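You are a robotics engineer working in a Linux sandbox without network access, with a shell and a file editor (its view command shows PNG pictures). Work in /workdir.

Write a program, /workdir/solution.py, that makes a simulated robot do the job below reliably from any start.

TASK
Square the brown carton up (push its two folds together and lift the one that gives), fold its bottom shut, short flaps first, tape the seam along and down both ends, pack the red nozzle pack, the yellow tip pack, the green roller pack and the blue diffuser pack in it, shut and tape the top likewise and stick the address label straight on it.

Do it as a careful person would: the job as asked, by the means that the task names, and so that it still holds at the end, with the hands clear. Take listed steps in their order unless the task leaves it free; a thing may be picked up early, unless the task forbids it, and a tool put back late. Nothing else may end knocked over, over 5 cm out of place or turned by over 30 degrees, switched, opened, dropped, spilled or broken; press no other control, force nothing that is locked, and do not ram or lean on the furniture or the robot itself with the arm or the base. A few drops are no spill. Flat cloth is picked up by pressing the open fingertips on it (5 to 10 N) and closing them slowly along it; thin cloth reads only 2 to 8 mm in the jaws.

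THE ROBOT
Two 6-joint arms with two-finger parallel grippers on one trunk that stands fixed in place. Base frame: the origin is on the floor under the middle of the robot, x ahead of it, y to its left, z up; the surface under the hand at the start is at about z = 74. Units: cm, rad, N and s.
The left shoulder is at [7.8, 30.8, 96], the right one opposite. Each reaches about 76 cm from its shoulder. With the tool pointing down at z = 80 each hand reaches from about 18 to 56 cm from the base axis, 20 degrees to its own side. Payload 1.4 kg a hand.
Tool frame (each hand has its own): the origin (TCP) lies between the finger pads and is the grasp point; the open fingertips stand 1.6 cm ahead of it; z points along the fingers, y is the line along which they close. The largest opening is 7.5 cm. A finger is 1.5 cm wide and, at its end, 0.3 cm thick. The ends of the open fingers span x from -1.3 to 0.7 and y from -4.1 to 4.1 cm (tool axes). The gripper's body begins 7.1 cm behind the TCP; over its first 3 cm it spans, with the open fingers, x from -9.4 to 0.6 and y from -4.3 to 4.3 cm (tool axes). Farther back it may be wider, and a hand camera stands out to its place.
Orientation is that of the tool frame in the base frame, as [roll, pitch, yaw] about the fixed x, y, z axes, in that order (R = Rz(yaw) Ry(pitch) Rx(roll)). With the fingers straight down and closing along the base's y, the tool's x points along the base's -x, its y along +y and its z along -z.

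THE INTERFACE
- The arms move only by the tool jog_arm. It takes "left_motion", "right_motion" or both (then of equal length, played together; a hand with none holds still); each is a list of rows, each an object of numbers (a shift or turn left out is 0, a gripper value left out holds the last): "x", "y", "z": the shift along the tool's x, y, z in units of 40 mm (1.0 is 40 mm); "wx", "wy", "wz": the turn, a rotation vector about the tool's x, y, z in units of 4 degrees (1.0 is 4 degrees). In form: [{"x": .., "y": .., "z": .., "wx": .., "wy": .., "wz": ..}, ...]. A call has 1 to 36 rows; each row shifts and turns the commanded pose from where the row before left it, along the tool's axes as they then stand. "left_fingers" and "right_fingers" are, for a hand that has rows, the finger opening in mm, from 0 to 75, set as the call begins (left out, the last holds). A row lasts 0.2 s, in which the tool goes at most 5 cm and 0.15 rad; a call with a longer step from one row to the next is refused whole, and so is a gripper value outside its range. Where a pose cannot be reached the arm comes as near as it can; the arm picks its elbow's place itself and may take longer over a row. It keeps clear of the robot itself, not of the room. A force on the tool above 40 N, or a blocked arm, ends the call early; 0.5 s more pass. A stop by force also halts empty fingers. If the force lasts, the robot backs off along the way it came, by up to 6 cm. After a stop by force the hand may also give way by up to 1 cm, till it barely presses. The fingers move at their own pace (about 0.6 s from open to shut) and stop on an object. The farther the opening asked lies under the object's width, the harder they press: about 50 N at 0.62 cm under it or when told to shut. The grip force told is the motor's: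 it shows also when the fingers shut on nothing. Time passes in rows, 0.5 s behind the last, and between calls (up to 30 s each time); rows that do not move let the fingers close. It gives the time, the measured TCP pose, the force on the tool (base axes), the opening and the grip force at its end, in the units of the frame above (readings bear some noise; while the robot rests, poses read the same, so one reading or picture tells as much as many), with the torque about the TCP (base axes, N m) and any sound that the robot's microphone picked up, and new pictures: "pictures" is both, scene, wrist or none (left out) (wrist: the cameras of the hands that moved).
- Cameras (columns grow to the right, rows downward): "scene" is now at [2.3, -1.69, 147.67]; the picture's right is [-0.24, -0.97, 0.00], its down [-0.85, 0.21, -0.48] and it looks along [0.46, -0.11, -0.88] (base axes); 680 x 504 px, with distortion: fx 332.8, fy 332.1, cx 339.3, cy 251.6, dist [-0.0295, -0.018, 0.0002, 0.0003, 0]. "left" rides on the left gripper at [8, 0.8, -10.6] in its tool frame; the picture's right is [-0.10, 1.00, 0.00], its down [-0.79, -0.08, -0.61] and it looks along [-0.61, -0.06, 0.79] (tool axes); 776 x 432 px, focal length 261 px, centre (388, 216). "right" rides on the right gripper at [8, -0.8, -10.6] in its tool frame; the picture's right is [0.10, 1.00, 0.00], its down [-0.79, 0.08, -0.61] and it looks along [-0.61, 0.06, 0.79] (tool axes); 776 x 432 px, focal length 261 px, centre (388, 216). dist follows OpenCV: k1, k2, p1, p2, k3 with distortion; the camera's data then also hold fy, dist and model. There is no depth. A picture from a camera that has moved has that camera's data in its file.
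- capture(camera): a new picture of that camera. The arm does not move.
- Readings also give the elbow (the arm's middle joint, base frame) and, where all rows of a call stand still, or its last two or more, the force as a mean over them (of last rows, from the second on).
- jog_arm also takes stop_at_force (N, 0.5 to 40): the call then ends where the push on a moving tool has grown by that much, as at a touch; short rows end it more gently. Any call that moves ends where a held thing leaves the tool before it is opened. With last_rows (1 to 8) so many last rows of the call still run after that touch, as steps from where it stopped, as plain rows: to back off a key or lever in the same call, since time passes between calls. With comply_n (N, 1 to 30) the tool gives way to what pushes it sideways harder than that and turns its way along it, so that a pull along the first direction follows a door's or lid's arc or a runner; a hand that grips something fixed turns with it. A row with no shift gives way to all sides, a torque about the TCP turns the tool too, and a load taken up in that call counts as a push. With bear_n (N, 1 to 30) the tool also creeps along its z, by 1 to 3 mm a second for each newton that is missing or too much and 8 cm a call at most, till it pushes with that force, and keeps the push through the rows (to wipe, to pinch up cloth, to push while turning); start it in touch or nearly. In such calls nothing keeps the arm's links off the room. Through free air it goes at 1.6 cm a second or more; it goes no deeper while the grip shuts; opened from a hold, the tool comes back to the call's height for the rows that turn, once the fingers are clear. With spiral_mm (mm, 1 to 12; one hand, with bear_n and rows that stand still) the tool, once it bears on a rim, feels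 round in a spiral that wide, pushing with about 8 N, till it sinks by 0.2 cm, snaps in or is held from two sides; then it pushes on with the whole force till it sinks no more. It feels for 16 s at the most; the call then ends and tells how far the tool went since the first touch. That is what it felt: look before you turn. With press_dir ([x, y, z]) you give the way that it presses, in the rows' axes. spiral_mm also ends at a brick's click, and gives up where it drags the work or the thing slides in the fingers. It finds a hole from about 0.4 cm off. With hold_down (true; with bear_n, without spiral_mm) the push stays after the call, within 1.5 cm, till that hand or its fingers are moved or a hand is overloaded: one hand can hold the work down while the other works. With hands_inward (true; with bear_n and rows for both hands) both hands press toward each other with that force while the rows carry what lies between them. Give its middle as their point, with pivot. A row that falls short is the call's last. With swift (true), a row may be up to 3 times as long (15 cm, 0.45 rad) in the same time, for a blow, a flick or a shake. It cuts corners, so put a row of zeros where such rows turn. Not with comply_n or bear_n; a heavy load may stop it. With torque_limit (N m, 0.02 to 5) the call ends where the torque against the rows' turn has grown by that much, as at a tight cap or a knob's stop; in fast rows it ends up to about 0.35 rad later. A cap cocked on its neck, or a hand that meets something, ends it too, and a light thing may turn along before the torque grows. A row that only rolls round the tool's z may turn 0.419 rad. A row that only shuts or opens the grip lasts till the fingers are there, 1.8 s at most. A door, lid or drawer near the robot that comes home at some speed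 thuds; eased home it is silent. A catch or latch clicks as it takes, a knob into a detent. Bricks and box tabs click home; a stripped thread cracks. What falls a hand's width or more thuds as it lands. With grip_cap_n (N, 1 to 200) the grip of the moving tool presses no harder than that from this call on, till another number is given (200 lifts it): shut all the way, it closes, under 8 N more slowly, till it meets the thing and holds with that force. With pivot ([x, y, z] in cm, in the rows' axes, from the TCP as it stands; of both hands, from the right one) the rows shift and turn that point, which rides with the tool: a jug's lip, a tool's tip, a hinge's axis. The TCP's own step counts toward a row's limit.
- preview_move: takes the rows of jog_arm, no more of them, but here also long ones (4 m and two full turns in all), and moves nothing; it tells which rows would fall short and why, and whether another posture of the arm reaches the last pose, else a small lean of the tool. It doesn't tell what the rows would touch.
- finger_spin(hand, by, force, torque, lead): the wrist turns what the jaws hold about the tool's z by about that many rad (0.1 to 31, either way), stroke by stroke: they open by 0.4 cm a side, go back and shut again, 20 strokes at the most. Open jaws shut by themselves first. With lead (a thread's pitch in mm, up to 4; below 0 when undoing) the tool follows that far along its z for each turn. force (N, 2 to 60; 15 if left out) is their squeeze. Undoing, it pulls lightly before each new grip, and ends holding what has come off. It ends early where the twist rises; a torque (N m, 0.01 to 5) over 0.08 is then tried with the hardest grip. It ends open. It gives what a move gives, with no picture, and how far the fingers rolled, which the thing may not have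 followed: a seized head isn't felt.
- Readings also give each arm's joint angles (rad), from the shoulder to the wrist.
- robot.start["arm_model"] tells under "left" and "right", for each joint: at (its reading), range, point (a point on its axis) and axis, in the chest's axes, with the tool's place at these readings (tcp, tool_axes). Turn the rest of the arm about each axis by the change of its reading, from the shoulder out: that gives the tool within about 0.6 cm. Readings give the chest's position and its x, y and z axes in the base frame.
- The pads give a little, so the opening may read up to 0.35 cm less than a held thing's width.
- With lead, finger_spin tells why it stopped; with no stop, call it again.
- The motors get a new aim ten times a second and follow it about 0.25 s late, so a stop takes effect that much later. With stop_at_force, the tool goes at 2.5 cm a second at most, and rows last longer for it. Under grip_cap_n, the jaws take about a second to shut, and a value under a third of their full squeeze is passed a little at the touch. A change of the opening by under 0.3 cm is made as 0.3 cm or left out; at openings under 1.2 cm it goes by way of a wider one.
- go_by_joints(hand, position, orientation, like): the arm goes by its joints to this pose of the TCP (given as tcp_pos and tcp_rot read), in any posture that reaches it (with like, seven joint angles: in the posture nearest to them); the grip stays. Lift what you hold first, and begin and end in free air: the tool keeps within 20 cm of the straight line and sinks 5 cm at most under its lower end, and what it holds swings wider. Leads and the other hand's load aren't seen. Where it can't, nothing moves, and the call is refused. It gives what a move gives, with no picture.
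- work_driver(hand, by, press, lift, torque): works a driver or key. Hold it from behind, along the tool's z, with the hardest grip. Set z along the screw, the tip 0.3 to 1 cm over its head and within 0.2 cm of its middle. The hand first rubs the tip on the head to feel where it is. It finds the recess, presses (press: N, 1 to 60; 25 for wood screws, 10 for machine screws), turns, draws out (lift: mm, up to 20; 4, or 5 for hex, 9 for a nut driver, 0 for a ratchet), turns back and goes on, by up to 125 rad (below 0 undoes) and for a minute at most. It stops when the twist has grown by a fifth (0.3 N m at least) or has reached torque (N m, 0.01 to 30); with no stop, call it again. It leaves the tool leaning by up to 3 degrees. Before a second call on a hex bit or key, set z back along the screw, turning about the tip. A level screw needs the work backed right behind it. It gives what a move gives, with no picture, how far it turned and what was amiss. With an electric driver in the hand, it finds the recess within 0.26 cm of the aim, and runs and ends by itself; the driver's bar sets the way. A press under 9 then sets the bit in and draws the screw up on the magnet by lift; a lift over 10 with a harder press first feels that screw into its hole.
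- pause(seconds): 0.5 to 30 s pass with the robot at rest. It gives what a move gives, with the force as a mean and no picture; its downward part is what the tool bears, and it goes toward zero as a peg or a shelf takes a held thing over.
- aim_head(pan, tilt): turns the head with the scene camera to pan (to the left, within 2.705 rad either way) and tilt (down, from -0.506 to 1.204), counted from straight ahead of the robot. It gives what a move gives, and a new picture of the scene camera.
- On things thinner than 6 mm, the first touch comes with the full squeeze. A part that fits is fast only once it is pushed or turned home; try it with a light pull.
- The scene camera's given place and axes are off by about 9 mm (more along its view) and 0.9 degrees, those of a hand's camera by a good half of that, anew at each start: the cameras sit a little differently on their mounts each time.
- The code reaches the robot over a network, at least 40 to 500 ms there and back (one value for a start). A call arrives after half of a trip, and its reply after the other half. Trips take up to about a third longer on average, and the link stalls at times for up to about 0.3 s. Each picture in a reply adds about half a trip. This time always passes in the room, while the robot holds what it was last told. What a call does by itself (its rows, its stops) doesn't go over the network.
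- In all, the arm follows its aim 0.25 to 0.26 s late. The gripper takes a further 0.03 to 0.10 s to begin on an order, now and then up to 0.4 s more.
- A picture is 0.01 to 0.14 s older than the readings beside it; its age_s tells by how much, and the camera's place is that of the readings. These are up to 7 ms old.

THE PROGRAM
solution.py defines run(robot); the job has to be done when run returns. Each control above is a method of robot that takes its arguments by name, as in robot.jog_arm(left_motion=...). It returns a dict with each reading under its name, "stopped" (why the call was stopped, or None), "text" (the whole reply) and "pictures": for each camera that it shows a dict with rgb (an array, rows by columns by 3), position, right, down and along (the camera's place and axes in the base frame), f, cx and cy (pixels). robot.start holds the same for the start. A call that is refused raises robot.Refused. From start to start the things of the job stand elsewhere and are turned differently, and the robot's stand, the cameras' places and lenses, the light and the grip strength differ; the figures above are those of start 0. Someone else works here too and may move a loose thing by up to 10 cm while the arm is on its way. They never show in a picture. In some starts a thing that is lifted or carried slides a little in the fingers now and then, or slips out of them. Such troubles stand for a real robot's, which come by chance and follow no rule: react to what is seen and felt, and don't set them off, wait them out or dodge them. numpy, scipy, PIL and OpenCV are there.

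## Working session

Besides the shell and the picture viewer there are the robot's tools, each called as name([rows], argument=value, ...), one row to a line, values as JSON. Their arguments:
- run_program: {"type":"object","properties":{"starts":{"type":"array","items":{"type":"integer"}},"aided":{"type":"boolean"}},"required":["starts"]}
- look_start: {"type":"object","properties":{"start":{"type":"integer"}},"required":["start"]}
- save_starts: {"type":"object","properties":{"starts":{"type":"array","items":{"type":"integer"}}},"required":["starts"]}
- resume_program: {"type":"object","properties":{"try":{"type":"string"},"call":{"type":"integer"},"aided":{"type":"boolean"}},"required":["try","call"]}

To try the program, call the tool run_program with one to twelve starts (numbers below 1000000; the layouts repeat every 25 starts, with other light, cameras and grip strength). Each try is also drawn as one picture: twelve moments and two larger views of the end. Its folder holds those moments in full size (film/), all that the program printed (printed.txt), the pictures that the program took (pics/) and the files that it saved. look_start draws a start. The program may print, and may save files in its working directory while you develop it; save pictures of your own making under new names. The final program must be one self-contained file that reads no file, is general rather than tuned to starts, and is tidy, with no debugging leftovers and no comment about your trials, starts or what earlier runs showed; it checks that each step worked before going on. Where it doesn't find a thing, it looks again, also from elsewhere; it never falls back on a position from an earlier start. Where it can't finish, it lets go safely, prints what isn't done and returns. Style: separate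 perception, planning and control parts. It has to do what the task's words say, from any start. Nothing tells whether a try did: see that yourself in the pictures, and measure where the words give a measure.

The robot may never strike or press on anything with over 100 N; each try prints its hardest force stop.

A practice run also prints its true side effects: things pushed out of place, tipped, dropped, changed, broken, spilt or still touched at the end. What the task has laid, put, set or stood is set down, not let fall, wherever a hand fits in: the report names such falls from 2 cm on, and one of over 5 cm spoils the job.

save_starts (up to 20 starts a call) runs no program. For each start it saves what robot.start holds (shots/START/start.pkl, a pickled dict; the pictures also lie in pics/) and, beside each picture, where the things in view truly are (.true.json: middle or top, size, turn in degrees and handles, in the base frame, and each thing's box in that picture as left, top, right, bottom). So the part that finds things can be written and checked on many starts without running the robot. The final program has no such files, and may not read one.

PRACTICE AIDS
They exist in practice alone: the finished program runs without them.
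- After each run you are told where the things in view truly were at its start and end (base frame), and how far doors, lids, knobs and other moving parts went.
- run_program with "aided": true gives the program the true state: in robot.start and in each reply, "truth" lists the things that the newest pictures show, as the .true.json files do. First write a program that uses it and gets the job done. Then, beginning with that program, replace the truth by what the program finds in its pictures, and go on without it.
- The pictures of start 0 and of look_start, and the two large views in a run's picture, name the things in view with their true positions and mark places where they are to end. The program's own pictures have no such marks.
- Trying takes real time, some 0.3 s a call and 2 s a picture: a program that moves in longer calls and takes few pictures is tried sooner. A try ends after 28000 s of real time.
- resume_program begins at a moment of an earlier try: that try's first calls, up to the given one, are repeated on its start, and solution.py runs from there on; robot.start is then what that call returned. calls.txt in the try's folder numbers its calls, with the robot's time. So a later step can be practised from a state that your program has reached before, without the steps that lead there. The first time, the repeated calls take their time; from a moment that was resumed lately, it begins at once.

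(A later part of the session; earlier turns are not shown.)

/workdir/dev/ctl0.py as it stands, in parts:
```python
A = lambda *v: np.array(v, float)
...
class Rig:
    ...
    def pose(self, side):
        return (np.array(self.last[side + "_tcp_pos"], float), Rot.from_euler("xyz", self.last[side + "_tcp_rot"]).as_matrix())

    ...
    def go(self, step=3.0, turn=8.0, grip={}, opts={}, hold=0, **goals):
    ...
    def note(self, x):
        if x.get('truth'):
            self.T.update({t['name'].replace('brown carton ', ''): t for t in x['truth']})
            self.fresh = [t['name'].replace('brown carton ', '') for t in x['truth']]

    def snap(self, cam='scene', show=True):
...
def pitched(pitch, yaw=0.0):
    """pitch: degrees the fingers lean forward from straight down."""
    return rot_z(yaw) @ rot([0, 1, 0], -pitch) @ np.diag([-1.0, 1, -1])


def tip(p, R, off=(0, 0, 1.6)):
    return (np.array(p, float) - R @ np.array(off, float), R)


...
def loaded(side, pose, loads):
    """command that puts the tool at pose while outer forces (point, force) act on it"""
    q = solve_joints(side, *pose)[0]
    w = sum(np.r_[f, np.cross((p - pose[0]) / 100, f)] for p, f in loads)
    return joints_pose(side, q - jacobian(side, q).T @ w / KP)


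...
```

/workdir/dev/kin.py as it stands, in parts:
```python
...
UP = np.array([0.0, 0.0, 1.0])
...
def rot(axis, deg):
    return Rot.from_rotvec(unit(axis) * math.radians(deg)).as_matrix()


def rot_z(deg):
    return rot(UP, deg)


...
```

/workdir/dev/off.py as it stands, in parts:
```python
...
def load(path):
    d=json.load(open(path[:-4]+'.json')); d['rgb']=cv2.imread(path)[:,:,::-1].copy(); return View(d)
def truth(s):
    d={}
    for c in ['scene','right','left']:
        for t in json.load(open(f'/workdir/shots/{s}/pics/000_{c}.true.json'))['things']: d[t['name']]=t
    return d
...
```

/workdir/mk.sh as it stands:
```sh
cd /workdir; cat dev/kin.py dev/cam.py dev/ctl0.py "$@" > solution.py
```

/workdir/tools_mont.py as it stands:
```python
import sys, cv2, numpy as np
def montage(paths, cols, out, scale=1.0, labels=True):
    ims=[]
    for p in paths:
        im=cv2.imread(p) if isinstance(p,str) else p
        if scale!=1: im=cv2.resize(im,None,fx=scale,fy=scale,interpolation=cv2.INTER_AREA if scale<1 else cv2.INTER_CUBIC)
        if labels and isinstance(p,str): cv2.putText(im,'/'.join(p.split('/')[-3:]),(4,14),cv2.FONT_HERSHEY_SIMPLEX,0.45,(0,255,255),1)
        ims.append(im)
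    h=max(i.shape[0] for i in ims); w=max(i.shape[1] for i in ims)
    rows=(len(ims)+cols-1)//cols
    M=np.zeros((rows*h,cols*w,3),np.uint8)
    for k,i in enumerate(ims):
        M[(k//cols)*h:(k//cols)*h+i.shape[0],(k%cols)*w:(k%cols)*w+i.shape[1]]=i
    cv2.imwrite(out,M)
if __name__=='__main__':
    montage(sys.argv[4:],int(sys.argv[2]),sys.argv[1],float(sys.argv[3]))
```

```bash
cd /workdir; cat > dev/e8.py <<'E'
def run(robot):
    r = Rig(robot)
    r.note(robot.start)
    c = r.T['brown carton']; C0=A(*c['centre']); C0[2]=74; Rc=rot_z(c['yaw']+90)
    W=lambda x,y,z: C0+Rc@A(x,y,z)
    RL=Rc@rot_z(25)@rot([1,0,0],-33)@pitched(0,0); RR=Rc@rot([1,0,0],ROLL)@pitched(15,0)
    r.quiet=True
    r.go(left=tip(W(0,12.8,8),RL), right=tip(W(0,-28,8),RR), grip=dict(left=0,right=0))
    r.go(left=tip(W(0,12.8,2),RL), right=tip(W(0,-28,2),RR), step=1.5)
    r.go(left=tip(W(0,12.8,-1.3),RL), right=tip(W(0,-28,-0.8),RR), step=0.5)
    zl=-1.3+r.pose('left')[0][2]-r.cmd['left'][0][2]; zr=-0.8+r.pose('right')[0][2]-r.cmd['right'][0][2]
    r.go(left=tip(W(0,12.8,zl+.2),RL), right=tip(W(0,-28,zr+LIFT),RR), step=1.5)
    r.go(left=tip(W(0,10.8,zl+.2),RL), right=tip(W(0,-25.5,zr+LIFT),RR), step=1.0)
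    tipof=lambda s: r.pose(s)[0]+1.6*r.pose(s)[1][:,2]
    a,c=tipof('left'),tipof('right'); a[2]=74+zl; print(a,c)
    d=Rc@A(0,1,0)
    for F,up in ((5,0),(10,2),(14,3),(18,3),(22,3),(26,3),(30,3),(34,3)):
        cc=c+UP*up
        r.go(left=loaded('left',tip(a,RL),[(a,d*F*0.6+UP*14)]),right=loaded('right',tip(cc,RR),[(cc,-d*F+UP*F*up/37)]), step=0.8,turn=2)
        x=r.snap(show=False); t=r.T['brown carton']
        print(F,'lw',r.T['left wall']['now'],'tilt',t['tilt'],t['centre'],'L',tipof('left')-a,r.last['left_contact_force'],'R',tipof('right')-cc,r.last['right_contact_force'],np.degrees(Rot.from_matrix(r.pose('right')[1]@RR.T).as_rotvec()).round(),r.last['stopped'])
        if r.T['left wall']['now']>10 or r.last['stopped']: break
ROLL,LIFT=3,0.15
E
./mk.sh dev/e8.py
```

```text
(no output)
```

run_program(starts=[20], aided=true)

```text
start 20: the program ran to its end; ended at 23 s after 19 calls; force stops 0; side effects: pk carton left is still touched; picture: runs/019_start20/film.png
truly, at the start (base frame, cm): brown carton middle [51.5, -17.5, 74.2], turned -90.0 degrees; red nozzle pack middle [39.9, 13.5, 75.5], turned -89.0 degrees; brown carton inside top [47.0, -17.5, 81.8], turned -90.0 degrees; yellow tip pack middle [57.7, 21.5, 75.4], turned 88.0 degrees; green roller pack middle [46.9, 3.8, 75.6], turned 91.0 degrees; blue diffuser pack middle [49.9, 22.9, 75.5], turned 149.0 degrees; address label middle [69.0, 8.0, 81.5], turned -90.0 degrees; brown carton front bottom flap middle [42.6, -17.5, 74.2], turned to 0.0 degrees (shut 90.0, open 0.0); brown carton left bottom flap middle [43.0, -14.0, 74.8], turned to 0.0 degrees (shut 90.0, open 0.0); brown carton back bottom flap middle [42.6, -32.5, 75.1], turned to 0.0 degrees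 (shut 90.0, open 0.0); brown carton left wall middle [51.5, -14.0, 74.8], turned to 2.0 degrees (shut 90.0, open 0.0); brown carton back wall middle [51.5, -32.5, 75.1], turned to 178.0 degrees (shut 90.0, open 0.0); brown carton left top flap middle [60.0, -14.0, 74.8], turned to 0.0 degrees (shut 90.0, open 0.0); brown carton front top flap middle [60.4, -17.5, 74.2], turned to 0.0 degrees (shut 90.0, open 0.0); brown carton back top flap middle [60.4, -32.5, 75.1], turned to 0.0 degrees (shut 90.0, open 0.0)
truly, at the end (base frame, cm): brown carton middle [51.6, -17.6, 74.2], turned -91.0 degrees; red nozzle pack middle [39.9, 13.5, 75.5], turned -89.0 degrees; brown carton inside top [47.1, -17.5, 81.8], turned -91.0 degrees; yellow tip pack middle [57.7, 21.5, 75.4], turned 88.0 degrees; green roller pack middle [46.9, 3.8, 75.6], turned 91.0 degrees; blue diffuser pack middle [49.9, 22.9, 75.5], turned 149.0 degrees; address label middle [69.0, 8.0, 81.5], turned -90.0 degrees; brown carton right wall middle [51.3, -36.1, 74.4], turned to 2.0 degrees (shut 90.0, open 0.0); brown carton left wall middle [51.6, -14.1, 74.8], turned to 2.0 degrees (shut 90.0, open 0.0); brown carton back wall middle [51.3, -32.6, 75.1], turned to 178.0 degrees (shut 90.0, open 0.0); brown carton left bottom flap middle [43.1, -13.9, 74.8], turned to 0.0 degrees (shut 90.0, open 0.0); brown carton right bottom flap middle [42.8, -35.9, 74.4], turned to -0.1 degrees (shut 90.0, open 0.0); brown carton left top flap middle [60.1, -14.2, 74.8], turned to 0.0 degrees (shut 90.0, open 0.0); brown carton back top flap middle [60.2, -32.7, 75.1], turned to 0.1 degrees (shut 90.0, open 0.0); brown carton back bottom flap middle [42.4, -32.4, 75.1], turned to 0.1 degrees (shut 90.0, open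 0.0); brown carton front bottom flap middle [42.7, -17.4, 74.2], turned to 0.1 degrees (shut 90.0, open 0.0)
truly, parts that move: brown carton front bottom flap turns from 90 (shut) to 0 (open) degrees: 0 at the start, 0 to 0.1 on the way, 0.1 at the end; brown carton left bottom flap turns from 90 (shut) to 0 (open) degrees: 0 at the start, 0 to 0 on the way, 0 at the end; brown carton back bottom flap turns from 90 (shut) to 0 (open) degrees: 0 at the start, 0 to 0.1 on the way, 0.1 at the end; brown carton left wall turns from 90 (shut) to 0 (open) degrees: 2 at the start, 2 to 2.1 on the way, 2 at the end; brown carton back wall turns from 90 (shut) to 0 (open) degrees: 178 at the start, 178 to 178 on the way, 178 at the end; brown carton left top flap turns from 90 (shut) to 0 (open) degrees: 0 at the start, 0 to 0 on the way, 0 at the end; brown carton front top flap turns from 90 (shut) to 0 (open) degrees: 0 at the start, 0 to 0 on the way, 0 at the end; brown carton back top flap turns from 90 (shut) to 0 (open) degrees: 0 at the start, 0 to 0.1 on the way, 0.1 at the end
[51.91 -6.19 73.1 ] [ 51.51 -44.22  74.31]
5 lw 2.0 tilt 0 [51.6, -17.7, 74.2] L [-0.15  0.28  0.35] [-3.6, 5.8, 16.1] R [ 0.04  0.15 -0.02] [3.3, -6.6, -0.1] [-0. -0.  0.] None
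10 lw 2.1 tilt 3 [51.6, -17.7, 74.7] L [-0.18  0.21  0.39] [-1.2, 9.0, 15.8] R [-0.15  0.57 -0.42] [1.1, -10.2, -0.4] [1. 0. 1.] None
14 lw 2.1 tilt 4 [51.6, -17.6, 75.0] L [-0.23  0.13  0.4 ] [-6.2, 14.6, 16.7] R [-0.22  0.89 -0.43] [0.4, -13.1, 0.7] [2. 0. 1.] None
18 lw 2.1 tilt 5 [51.6, -17.6, 75.0] L [-0.26  0.1   0.52] [-0.2, 12.7, 16.4] R [-0.26  1.15 -0.21] [-1.2, -16.3, 1.1] [2. 1. 1.] None
22 lw 2.1 tilt 5 [51.6, -17.5, 75.0] L [-0.31  0.07  0.54] [-3.9, 15.8, 15.8] R [-0.32  1.35 -0.27] [0.0, -19.2, 1.3] [2. 0. 1.] None
26 lw 2.1 tilt 4 [51.6, -17.5, 75.0] L [-0.31  0.01  0.57] [-1.3, 18.6, 17.1] R [-0.31  1.58 -0.38] [0.6, -24.2, 1.5] [3. 1. 1.] None
30 lw 2.0 tilt 0 [51.6, -17.5, 74.2] L [-0.43  0.54  0.5 ] [2.0, -1.0, -1.3] R [ 0.47  0.22 -0.  ] [0.8, 0.0, -0.2] [-3. -0.  2.] stopped in row 3 (right hand): the arm was blocked (hand on something outside); the commanded pose is now the measured one
```

```bash
cd /workdir; cat > dev/e9.py <<'E'
def run(robot):
    robot.capture(camera='left'); robot.capture(camera='right')
E
./mk.sh dev/e9.py; cat runs/019_start20/calls.txt | head -12 | cut -c1-80
```

```text
1 4.5 s jog_arm
2 6.0 s jog_arm
3 8.0 s jog_arm
4 8.8 s jog_arm
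5 9.9 s jog_arm
6 13.1 s jog_arm
7 13.4 s capture
8 15.0 s jog_arm
9 15.1 s capture
10 16.7 s jog_arm
11 16.8 s capture
12 18.2 s jog_arm
```

resume_program(try="019_start20", call=10, aided=true)

```text
start 20: the program ran to its end; ended at 17 s after 2 calls; force stops 0; side effects: pk carton left is still touched; pk carton back is still touched; picture: runs/020_start20/film.png
truly, at the start (base frame, cm): brown carton middle [51.5, -17.5, 74.2], turned -90.0 degrees; red nozzle pack middle [39.9, 13.5, 75.5], turned -89.0 degrees; brown carton inside top [47.0, -17.5, 81.8], turned -90.0 degrees; yellow tip pack middle [57.7, 21.5, 75.4], turned 88.0 degrees; green roller pack middle [46.9, 3.8, 75.6], turned 91.0 degrees; blue diffuser pack middle [49.9, 22.9, 75.5], turned 149.0 degrees; address label middle [69.0, 8.0, 81.5], turned -90.0 degrees; brown carton front bottom flap middle [42.6, -17.5, 74.2], turned to 0.0 degrees (shut 90.0, open 0.0); brown carton left bottom flap middle [43.0, -14.0, 74.8], turned to 0.0 degrees (shut 90.0, open 0.0); brown carton back bottom flap middle [42.6, -32.5, 75.1], turned to 0.0 degrees (shut 90.0, open 0.0); brown carton left wall middle [51.5, -14.0, 74.8], turned to 2.0 degrees (shut 90.0, open 0.0); brown carton back wall middle [51.5, -32.5, 75.1], turned to 178.0 degrees (shut 90.0, open 0.0); brown carton left top flap middle [60.0, -14.0, 74.8], turned to 0.0 degrees (shut 90.0, open 0.0); brown carton front top flap middle [60.4, -17.5, 74.2], turned to 0.0 degrees (shut 90.0, open 0.0); brown carton back top flap middle [60.4, -32.5, 75.1], turned to 0.0 degrees (shut 90.0, open 0.0)
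truly, at the end (base frame, cm): brown carton middle [51.6, -17.6, 75.0], turned -91.0 degrees; red nozzle pack middle [39.9, 13.5, 75.5], turned -89.0 degrees; brown carton inside top [47.1, -17.0, 82.6], turned -91.0 degrees; yellow tip pack middle [57.7, 21.5, 75.4], turned 88.0 degrees; green roller pack middle [46.9, 3.8, 75.6], turned 91.0 degrees; blue diffuser pack middle [49.9, 22.9, 75.5], turned 149.0 degrees; address label middle [69.0, 8.0, 81.5], turned -90.0 degrees; brown carton right wall middle [51.4, -36.1, 76.6], turned to 2.0 degrees (shut 90.0, open 0.0); brown carton left wall middle [51.6, -14.1, 75.3], turned to 2.1 degrees (shut 90.0, open 0.0); brown carton right bottom flap middle [42.9, -36.0, 76.6], turned to -0.0 degrees (shut 90.0, open 0.0); brown carton back wall middle [51.4, -32.5, 77.0], turned to 178.0 degrees (shut 90.0, open 0.0); brown carton left bottom flap middle [43.1, -14.0, 75.3], turned to 0.0 degrees (shut 90.0, open 0.0); brown carton left top flap middle [60.1, -14.2, 75.3], turned to 0.0 degrees (shut 90.0, open 0.0); brown carton back bottom flap middle [42.6, -32.4, 77.0], turned to 0.0 degrees (shut 90.0, open 0.0); brown carton front bottom flap middle [42.7, -17.5, 75.0], turned to 0.1 degrees (shut 90.0, open 0.0); brown carton back top flap middle [60.3, -32.6, 77.0], turned to 0.0 degrees (shut 90.0, open 0.0)
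truly, parts that move: brown carton front bottom flap turns from 90 (shut) to 0 (open) degrees: 0 at the start, 0 to 0.1 on the way, 0.1 at the end; brown carton left bottom flap turns from 90 (shut) to 0 (open) degrees: 0 at the start, 0 to 0 on the way, 0 at the end; brown carton back bottom flap turns from 90 (shut) to 0 (open) degrees: 0 at the start, 0 to 0 on the way, 0 at the end; brown carton left wall turns from 90 (shut) to 0 (open) degrees: 2 at the start, 2 to 2.1 on the way, 2.1 at the end; brown carton back wall turns from 90 (shut) to 0 (open) degrees: 178 at the start, 178 to 178 on the way, 178 at the end; brown carton left top flap turns from 90 (shut) to 0 (open) degrees: 0 at the start, 0 to 0 on the way, 0 at the end; brown carton front top flap turns from 90 (shut) to 0 (open) degrees: 0 at the start, 0 to 0 on the way, 0 at the end; brown carton back top flap turns from 90 (shut) to 0 (open) degrees: 0 at the start, 0 to 0 on the way, 0 at the end
```

```bash
cd /workdir; python3 - <<'E'
import cv2,glob,numpy as np
o=[]
for c in ('left','right'):
    f=sorted(glob.glob('runs/020*/pics/*_%s.png'%c))[-1]; im=cv2.rotate(cv2.imread(f),cv2.ROTATE_180)
    im=(255*(im/255.)**0.6).astype(np.uint8)
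    o.append(np.hstack([im,cv2.resize(im[170:278,320:464],None,fx=4,fy=4,interpolation=cv2.INTER_CUBIC)]))
cv2.imwrite('v/m.png',np.vstack(o))
E
```

```text
(no output)
```

View /workdir/v/m.png

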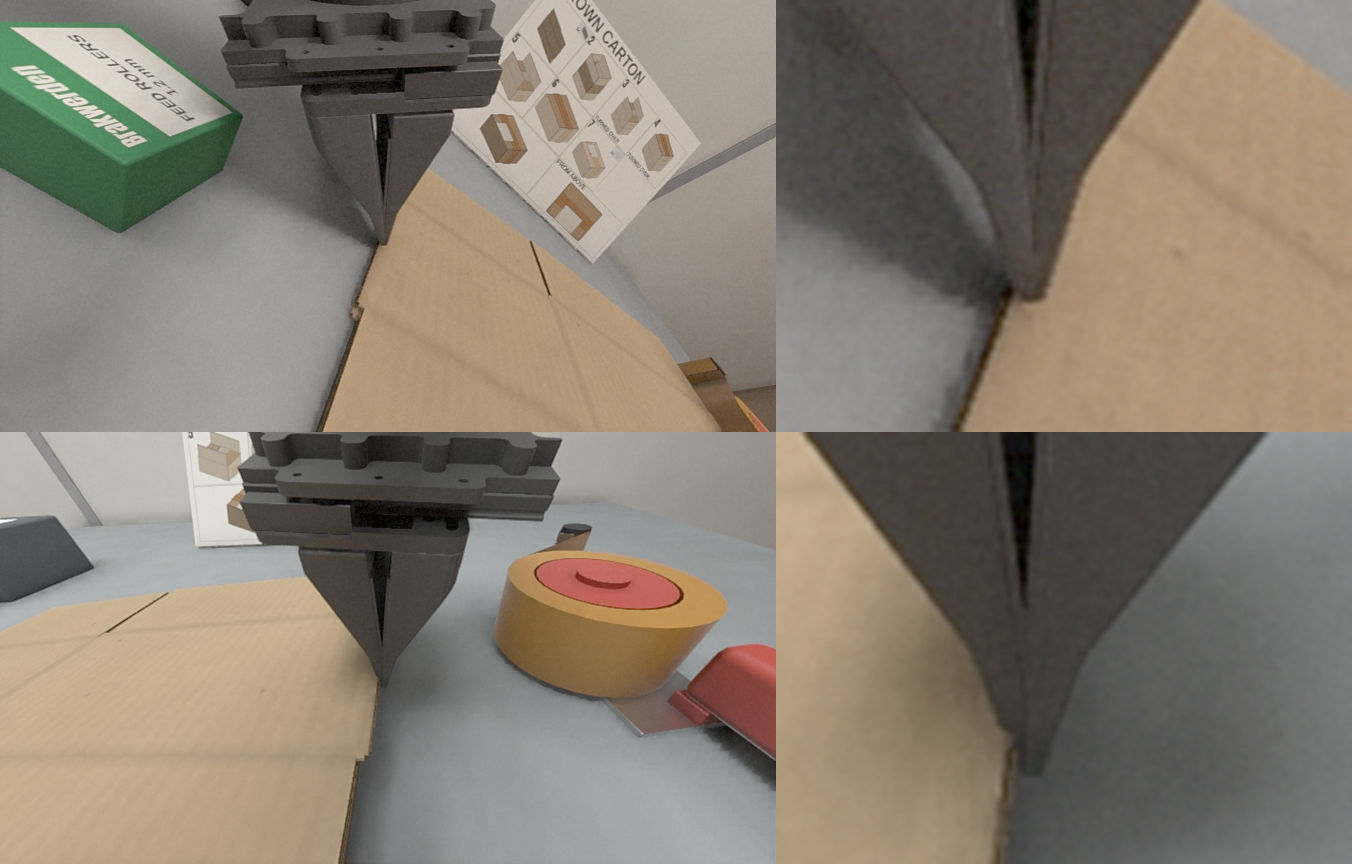

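```bash
cd /workdir; python3 - <<'E'
import cv2,glob,numpy as np
o=[]
def crop(f,x0,y0,w=100,h=70,k=6):
    im=cv2.rotate(cv2.imread(f),cv2.ROTATE_180); im=(255*(im/255.)**0.6).astype(np.uint8)
    return cv2.resize(im[y0:y0+h,x0:x0+w],None,fx=k,fy=k,interpolation=cv2.INTER_CUBIC)
L=sorted(glob.glob('runs/020*/pics/*_left.png'))[-1]; R=sorted(glob.glob('runs/020*/pics/*_right.png'))[-1]
cv2.imwrite('v/m.png',np.vstack([np.hstack([crop(L,310,270),crop(R,315,290)]),np.hstack([crop('runs/011_start4/pics/016_left.png',240,230),crop('runs/011_start4/pics/016_left.png',330,230)])]))
E
```

```text
(no output)
```

View /workdir/v/m.png

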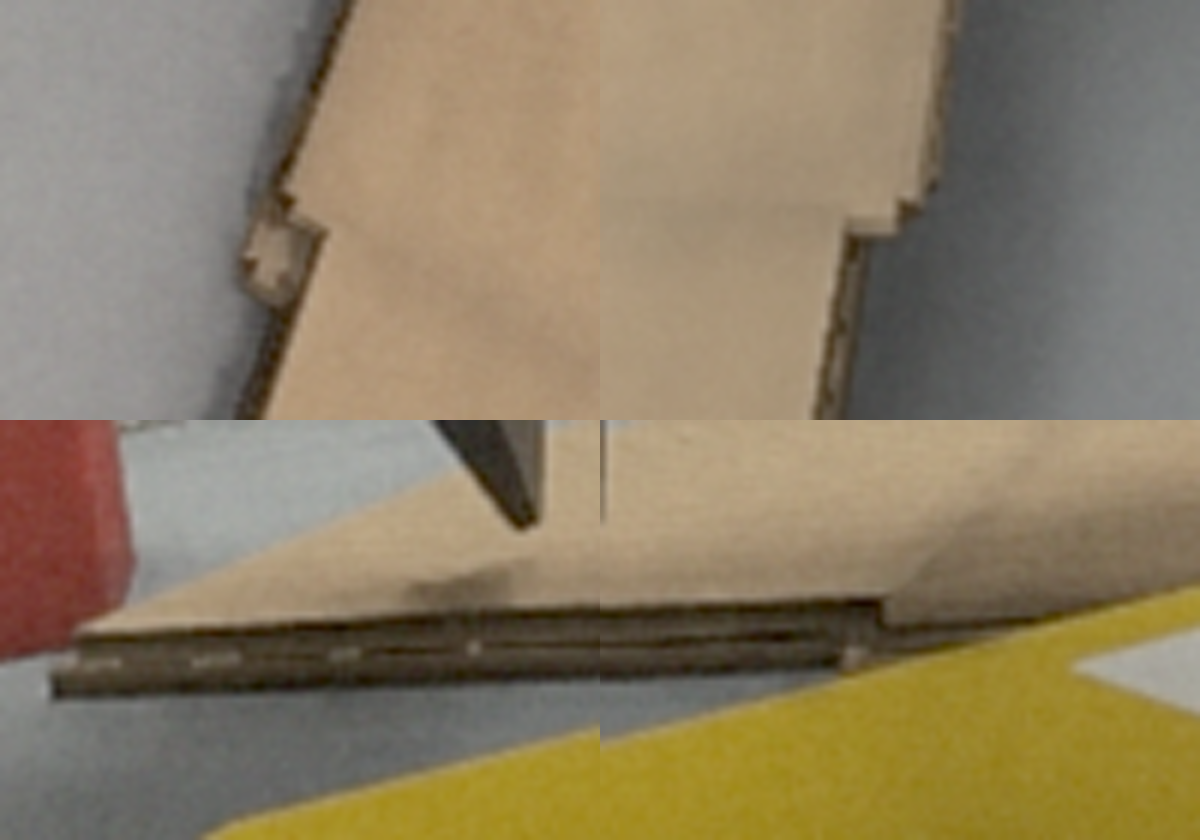

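```bash
cd /workdir; cat > /tmp/l.py <<'E'
exec(open('/workdir/dev/off.py').read())
for s in range(25):
    T=truth(s); c=T['brown carton']; Rc=rot_z(c['yaw']+90); a=np.array(c['centre'])+Rc@[0,11,0]
    o=[]
    for n,t in T.items():
        if 'pack' in n or 'feeder' in n:
            d=Rc.T@(np.array(t['centre'])-a); o.append('%s(%d,%d)'%(n[0],d[0],d[1]))
    g=T.get('red tape gun'); print(s,c['centre'][:2],c['yaw'],' '.join(o),g and (g['centre'][:2],g['yaw']))
E
python3 /tmp/l.py
```

```text
0 [43.6, -23.1] -72.0 r(5,7) y(5,20) g(26,9) b(22,22) None
1 [51.5, -12.5] -90.0 r(-12,8) y(3,21) g(2,4) b(-12,29) l(20,14) None
2 [45.6, -16.2] -69.0 r(0,14) y(8,7) g(11,19) b(20,9) None
3 [38.7, -19.5] -80.0 r(18,1) y(0,7) g(6,5) b(13,23) None
4 [41.4, -6.8] -93.0 r(19,-3) y(0,9) g(-11,6) b(3,20) l(19,9) None
5 [43.0, -13.4] -96.0 r(-7,22) y(-11,11) g(5,11) b(0,28) ([56.8, -42.5], 15.0)
6 [44.1, -27.9] -75.0 r(2,11) y(17,34) g(13,10) b(22,19) None
7 [47.1, -26.2] -11.0 r(21,1) y(42,7) g(46,-6) b(34,-3) None
8 [54.3, -21.0] -104.0 r(-9,10) y(-21,21) g(2,31) b(-19,10) None
9 [49.3, -23.9] -88.0 r(-5,10) y(10,10) g(21,9) b(-4,35) None
10 [49.0, -13.0] -83.0 r(-6,19) y(-9,32) g(6,7) b(-7,10) None
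11 [46.6, -24.1] 1.0 r(16,5) y(33,-15) g(28,2) b(30,-6) None
12 [51.0, -14.9] -57.0 r(4,15) y(17,28) g(24,20) b(15,8) None
13 [42.6, -12.8] -64.0 r(15,3) y(11,24) g(23,23) b(25,11) None
14 [49.0, -18.9] -79.0 r(-4,25) y(4,19) g(18,-10) b(-10,8) None
15 [38.2, -24.9] -48.0 r(12,5) y(22,25) g(22,10) b(30,14) l(32,-11) None
16 [48.9, -17.7] -69.0 r(8,8) y(7,21) g(25,0) b(18,18) l(32,16) None
17 [51.5, -17.5] -90.0 r(-8,30) y(10,6) g(2,23) b(17,-2) None
18 [46.3, -6.3] -85.0 r(-3,7) y(5,7) g(15,0) b(6,18) l(29,8) None
19 [43.6, -10.1] -88.0 r(2,5) y(5,25) g(2,16) b(23,-5) None
20 [51.5, -17.5] -90.0 r(-11,20) y(6,28) g(-4,10) b(-1,29) None
21 [46.5, -22.5] -90.0 r(-7,9) y(16,3) g(-4,30) b(6,26) None
22 [32.7, -8.4] -78.0 r(2,9) y(14,8) g(22,17) b(11,31) l(39,3) None
23 [46.5, -27.5] -90.0 r(-11,22) y(3,27) g(-3,5) b(16,0) None
24 [41.0, -13.4] -65.0 r(14,13) y(8,23) g(9,4) b(20,20) l(34,0) None
```

```bash
cd /workdir; cat > dev/e8.py <<'E'
def run(robot):
    r = Rig(robot)
    r.note(robot.start)
    c = r.T['brown carton']; C0=A(*c['centre']); C0[2]=74; Rc=rot_z(c['yaw']+90)
    W=lambda x,y,z: C0+Rc@A(x,y,z)
    RL=Rc@rot_z(12)@rot([1,0,0],-52)@pitched(0,0); RR=Rc@rot_z(-20)@rot([1,0,0],50)@pitched(0,0)
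    OL=A(0,3.9,1.6); OR=A(0,0,1.6)
    L=lambda p: tip(p,RL,OL)
    r.quiet=True
    r.go(left=L(W(0,12.8,8)), right=tip(W(0,-28,8),RR), grip=dict(left=75,right=0))
    r.go(left=L(W(0,12.8,2)), right=tip(W(0,-28,2),RR), step=1.5)
    r.go(left=L(W(0,12.8,-1.5)), right=tip(W(0,-28,-1.5),RR), step=0.5)
    tipof=lambda s: r.pose(s)[0]+r.pose(s)[1]@(OL if s=='left' else OR)
    zl=tipof('left')[2]-74; zr=tipof('right')[2]-74; print(zl,zr)
    r.go(left=L(W(0,12.8,zl+.3)), right=tip(W(0,-28,zr+LIFT),RR), step=1.5)
    print(tipof('left')[2]-74-zl,tipof('right')[2]-74-zr)
    r.go(left=L(W(0,10.8,zl+.1)), right=tip(W(0,-25.5,zr+LIFT),RR), step=1.0)
    print(tipof('left')[2]-74-zl,tipof('right')[2]-74-zr)
    a,c=tipof('left'),tipof('right'); a[2]=74+zl; print(a,c)
    d=Rc@A(0,1,0)
    for F,up in ((4,0),(7,2),(10,3),(13,3),(16,3),(19,3),(22,3),(25,3)):
        cc=c+UP*up
        r.go(left=loaded('left',L(a),[(a,d*F*0.6+UP*8)]),right=loaded('right',tip(cc,RR),[(cc,-d*F+UP*F*up/37)]), step=0.8,turn=2,opts=dict(pictures='wrist' if F==7 else 'none'))
        x=r.snap(show=False); t=r.T['brown carton']
        print(F,'lw',r.T['left wall']['now'],'tilt',t['tilt'],t['centre'],'L',tipof('left')-a,r.last['left_contact_force'],'R',tipof('right')-cc,r.last['right_contact_force'],r.last['stopped'])
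        if r.T['left wall']['now']>10 or r.last['stopped']: break
LIFT=0.55
E
./mk.sh dev/e8.py
```

```text
(no output)
```

run_program(starts=[14], aided=true)

```text
start 14: the program ran to its end; ended at 26 s after 21 calls; force stops 0; side effects: none; picture: runs/021_start14/film.png
truly, at the start (base frame, cm): brown carton middle [49.0, -18.9, 74.2], turned -79.0 degrees; red nozzle pack middle [37.3, 15.5, 75.5], turned -151.0 degrees; brown carton inside top [44.6, -19.7, 81.8], turned -79.0 degrees; yellow tip pack middle [47.9, 12.0, 75.4], turned -144.0 degrees; green roller pack middle [66.7, -14.6, 75.6], turned 137.0 degrees; blue diffuser pack middle [35.2, -1.5, 75.5], turned -59.0 degrees; address label middle [65.6, 6.8, 81.5], turned -77.0 degrees; brown carton left bottom flap middle [40.0, -17.0, 74.8], turned to 0.0 degrees (shut 90.0, open 0.0); brown carton front bottom flap middle [40.2, -20.5, 74.2], turned to 0.0 degrees (shut 90.0, open 0.0); brown carton left wall middle [48.3, -15.4, 74.8], turned to 2.0 degrees (shut 90.0, open 0.0); brown carton back bottom flap middle [43.0, -35.2, 75.1], turned to 0.0 degrees (shut 90.0, open 0.0); brown carton back wall middle [51.7, -33.6, 75.1], turned to 178.0 degrees (shut 90.0, open 0.0); brown carton left top flap middle [56.7, -13.9, 74.8], turned to 0.0 degrees (shut 90.0, open 0.0); brown carton front top flap middle [57.7, -17.3, 74.2], turned to 0.0 degrees (shut 90.0, open 0.0); brown carton back top flap middle [60.4, -32.0, 75.1], turned to 0.0 degrees (shut 90.0, open 0.0)
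truly, at the end (base frame, cm): brown carton middle [49.0, -18.9, 74.2], turned -79.0 degrees; red nozzle pack middle [37.3, 15.5, 75.5], turned -151.0 degrees; brown carton inside top [44.6, -19.7, 81.8], turned -79.0 degrees; yellow tip pack middle [47.9, 12.0, 75.4], turned -144.0 degrees; green roller pack middle [66.7, -14.6, 75.6], turned 137.0 degrees; blue diffuser pack middle [35.2, -1.5, 75.5], turned -59.0 degrees; address label middle [65.6, 6.8, 81.5], turned -77.0 degrees; brown carton front bottom flap middle [40.2, -20.5, 74.2], turned to 0.0 degrees (shut 90.0, open 0.0); brown carton left bottom flap middle [40.0, -17.0, 74.8], turned to 0.0 degrees (shut 90.0, open 0.0); brown carton left wall middle [48.3, -15.4, 74.8], turned to 2.0 degrees (shut 90.0, open 0.0); brown carton back bottom flap middle [43.0, -35.2, 75.1], turned to 0.0 degrees (shut 90.0, open 0.0); brown carton back wall middle [51.7, -33.6, 75.1], turned to 178.0 degrees (shut 90.0, open 0.0); brown carton left top flap middle [56.7, -13.9, 74.8], turned to 0.0 degrees (shut 90.0, open 0.0); brown carton front top flap middle [57.7, -17.3, 74.2], turned to 0.0 degrees (shut 90.0, open 0.0); brown carton back top flap middle [60.4, -32.0, 75.1], turned to 0.0 degrees (shut 90.0, open 0.0); label feeder middle [68.2, 7.4, 77.7], turned -77.0 degrees
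truly, parts that move: brown carton left bottom flap turns from 90 (shut) to 0 (open) degrees: 0 at the start, 0 to 0 on the way, 0 at the end; brown carton front bottom flap turns from 90 (shut) to 0 (open) degrees: 0 at the start, 0 to 0 on the way, 0 at the end; brown carton left wall turns from 90 (shut) to 0 (open) degrees: 2 at the start, 2 to 2 on the way, 2 at the end; brown carton back bottom flap turns from 90 (shut) to 0 (open) degrees: 0 at the start, 0 to 0 on the way, 0 at the end; brown carton back wall turns from 90 (shut) to 0 (open) degrees: 178 at the start, 178 to 178 on the way, 178 at the end; brown carton left top flap turns from 90 (shut) to 0 (open) degrees: 0 at the start, 0 to 0 on the way, 0 at the end; brown carton front top flap turns from 90 (shut) to 0 (open) degrees: 0 at the start, 0 to 0 on the way, 0 at the end; brown carton back top flap turns from 90 (shut) to 0 (open) degrees: 0 at the start, 0 to 0 on the way, 0 at the end
!! unreachable right 18 19 -0.73 [-0.55  1.5   0.24  1.83  0.78 -0.57]
!! unreachable right 0 5 -0.73 [-0.55  1.52  0.24  1.81  0.78 -0.57]
!! unreachable right 7 8 -0.74 [-0.55  1.65  0.24  1.67  0.78 -0.57]
1.8695789541623782 2.052788532374379
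!! unreachable right 0 3 -0.73 [-0.55  1.63  0.24  1.7   0.78 -0.57]
3.2331637107695883 3.489824260647424
!! unreachable right 0 3 -0.67 [-0.54  1.59  0.24  1.73  0.78 -0.56]
2.839368281731794 2.9478145616886877
[41.3   7.58 75.87] [ 47.92 -37.88  79.  ]
!! unreachable right 0 24 -0.53 [-0.51  1.58  0.24  1.72  0.77 -0.53]
4 lw 2.0 tilt 0 [49.0, -18.9, 74.2] L [-5.69 17.62  4.31] [-0.8, 0.1, -0.2] R [-6.51  7.98  1.42] [4.3, -1.5, -2.0] None
!! unreachable right 3 4 -0.05 [-0.44  1.27  0.74  1.58  0.7  -0.45]
7 lw 2.0 tilt 0 [49.0, -18.9, 74.2] L [-5.67 17.05  4.49] [0.3, 0.4, -0.2] R [-7.03  9.71  1.35] [1.6, -1.5, -1.3] None
!! unreachable right 2 3 -0.1 [-0.42  1.26  0.73  1.64  0.68 -0.44]
10 lw 2.0 tilt 0 [49.0, -18.9, 74.2] L [-5.55 16.38  4.87] [0.0, -0.7, -0.3] R [-7.23 10.99  1.58] [-0.7, -0.9, -1.1] None
!! unreachable right 1 2 -0.13 [-0.41  1.27  0.74  1.67  0.66 -0.43]
13 lw 2.0 tilt 0 [49.0, -18.9, 74.2] L [-5.33 15.66  5.12] [0.0, 0.8, 0.9] R [-7.46 12.21  1.97] [0.7, -1.2, -0.4] None
!! unreachable right 1 2 -0.17 [-0.39  1.27  0.74  1.7   0.63 -0.43]
16 lw 2.0 tilt 0 [49.0, -18.9, 74.2] L [-5.21 15.02  5.39] [0.4, 1.0, -0.1] R [-7.72 13.3   2.3 ] [0.0, 0.9, 1.0] None
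!! unreachable right 1 2 -0.2 [-0.38  1.27  0.75  1.73  0.61 -0.42]
19 lw 2.0 tilt 0 [49.0, -18.9, 74.2] L [-4.87 14.2   5.75] [2.0, 1.0, -0.5] R [-8.03 14.41  2.54] [0.0, -0.3, 0.1] None
!! unreachable right 1 2 -0.23 [-0.36  1.28  0.76  1.76  0.59 -0.41]
22 lw 2.0 tilt 0 [49.0, -18.9, 74.2] L [-5.   13.53  6.11] [0.1, -0.2, -0.4] R [-8.3  15.5   2.85] [0.7, -0.1, 0.3] None
!! unreachable right 1 2 -0.26 [-0.35  1.28  0.76  1.8   0.57 -0.41]
25 lw 2.0 tilt 0 [49.0, -18.9, 74.2] L [-4.85 12.93  6.49] [-1.7, -0.7, -0.4] R [-8.56 16.51  3.03] [1.1, -0.3, -0.3] None
```

```bash
cd /workdir; cat > dry.py <<'E'
#!/usr/bin/env python3
# dry.py START [RUN CALL]: runs solution.py on a kinematic stand-in that only follows the rows
import sys,pickle,json,glob,os,numpy as np
from scipy.spatial.transform import Rotation as Rot
s=int(sys.argv[1]); st=pickle.load(open(f'/workdir/shots/{s}/start.pkl','rb'))
tr={}
for c in ['scene','right','left']:
    for t in json.load(open(f'/workdir/shots/{s}/pics/000_{c}.true.json'))['things']: tr[t['name']]=t
st['truth']=list(tr.values())
if len(sys.argv)>2:
    log=pickle.load(open(glob.glob('/workdir/runs/%03d_*/log.pkl'%int(sys.argv[2]))[0],'rb'))
    st.update(log[-1][2]); st['truth']=st.get('truth') or list(tr.values())
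class R:
    class Refused(Exception): pass
    start=st
    def __init__(s): s.x=dict(st)
    def jog_arm(s,**k):
        s.x=dict(s.x); s.x['stopped']=None
        for h in ('left','right'):
            p=np.array(s.x[h+'_tcp_pos'],float); Q=Rot.from_euler('xyz',s.x[h+'_tcp_rot'])
            for r in k.get(h+'_motion',[]):
                p=p+Q.apply([4*r.get(a,0) for a in 'xyz']); Q=Q*Rot.from_rotvec(np.radians([4*r.get('w'+a,0) for a in 'xyz']))
            s.x[h+'_tcp_pos']=p.tolist(); s.x[h+'_tcp_rot']=Q.as_euler('xyz').tolist()
            if h+'_fingers' in k: s.x[h+'_finger_gap']=k[h+'_fingers']/10
        return s.x
    def capture(s,**k): return s.x
    def pause(s,**k): return s.x
os.makedirs('/tmp/dry',exist_ok=True); os.chdir('/tmp/dry')
g={}; exec(open('/workdir/solution.py').read(),g); g['run'](R())
E
chmod +x dry.py; sed -i 's/RR=Rc@rot_z(-20)@rot(\[1,0,0\],50)/RR=Rc@rot_z(-45)@rot([1,0,0],50)/' dev/e8.py; ./mk.sh dev/e8.py; ./dry.py 14 | grep '!!'
```

```text
!! unreachable right 18 19 -0.03 [-0.6   1.47  0.24  1.44  0.7  -0.02]
!! unreachable right 0 5 -0.02 [-0.6   1.5   0.24  1.42  0.7  -0.02]
!! unreachable right 7 8 -0.02 [-0.6   1.66  0.24  1.26  0.7  -0.02]
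!! unreachable right 0 1 -0.02 [-0.6   1.65  0.24  1.27  0.7  -0.02]
```

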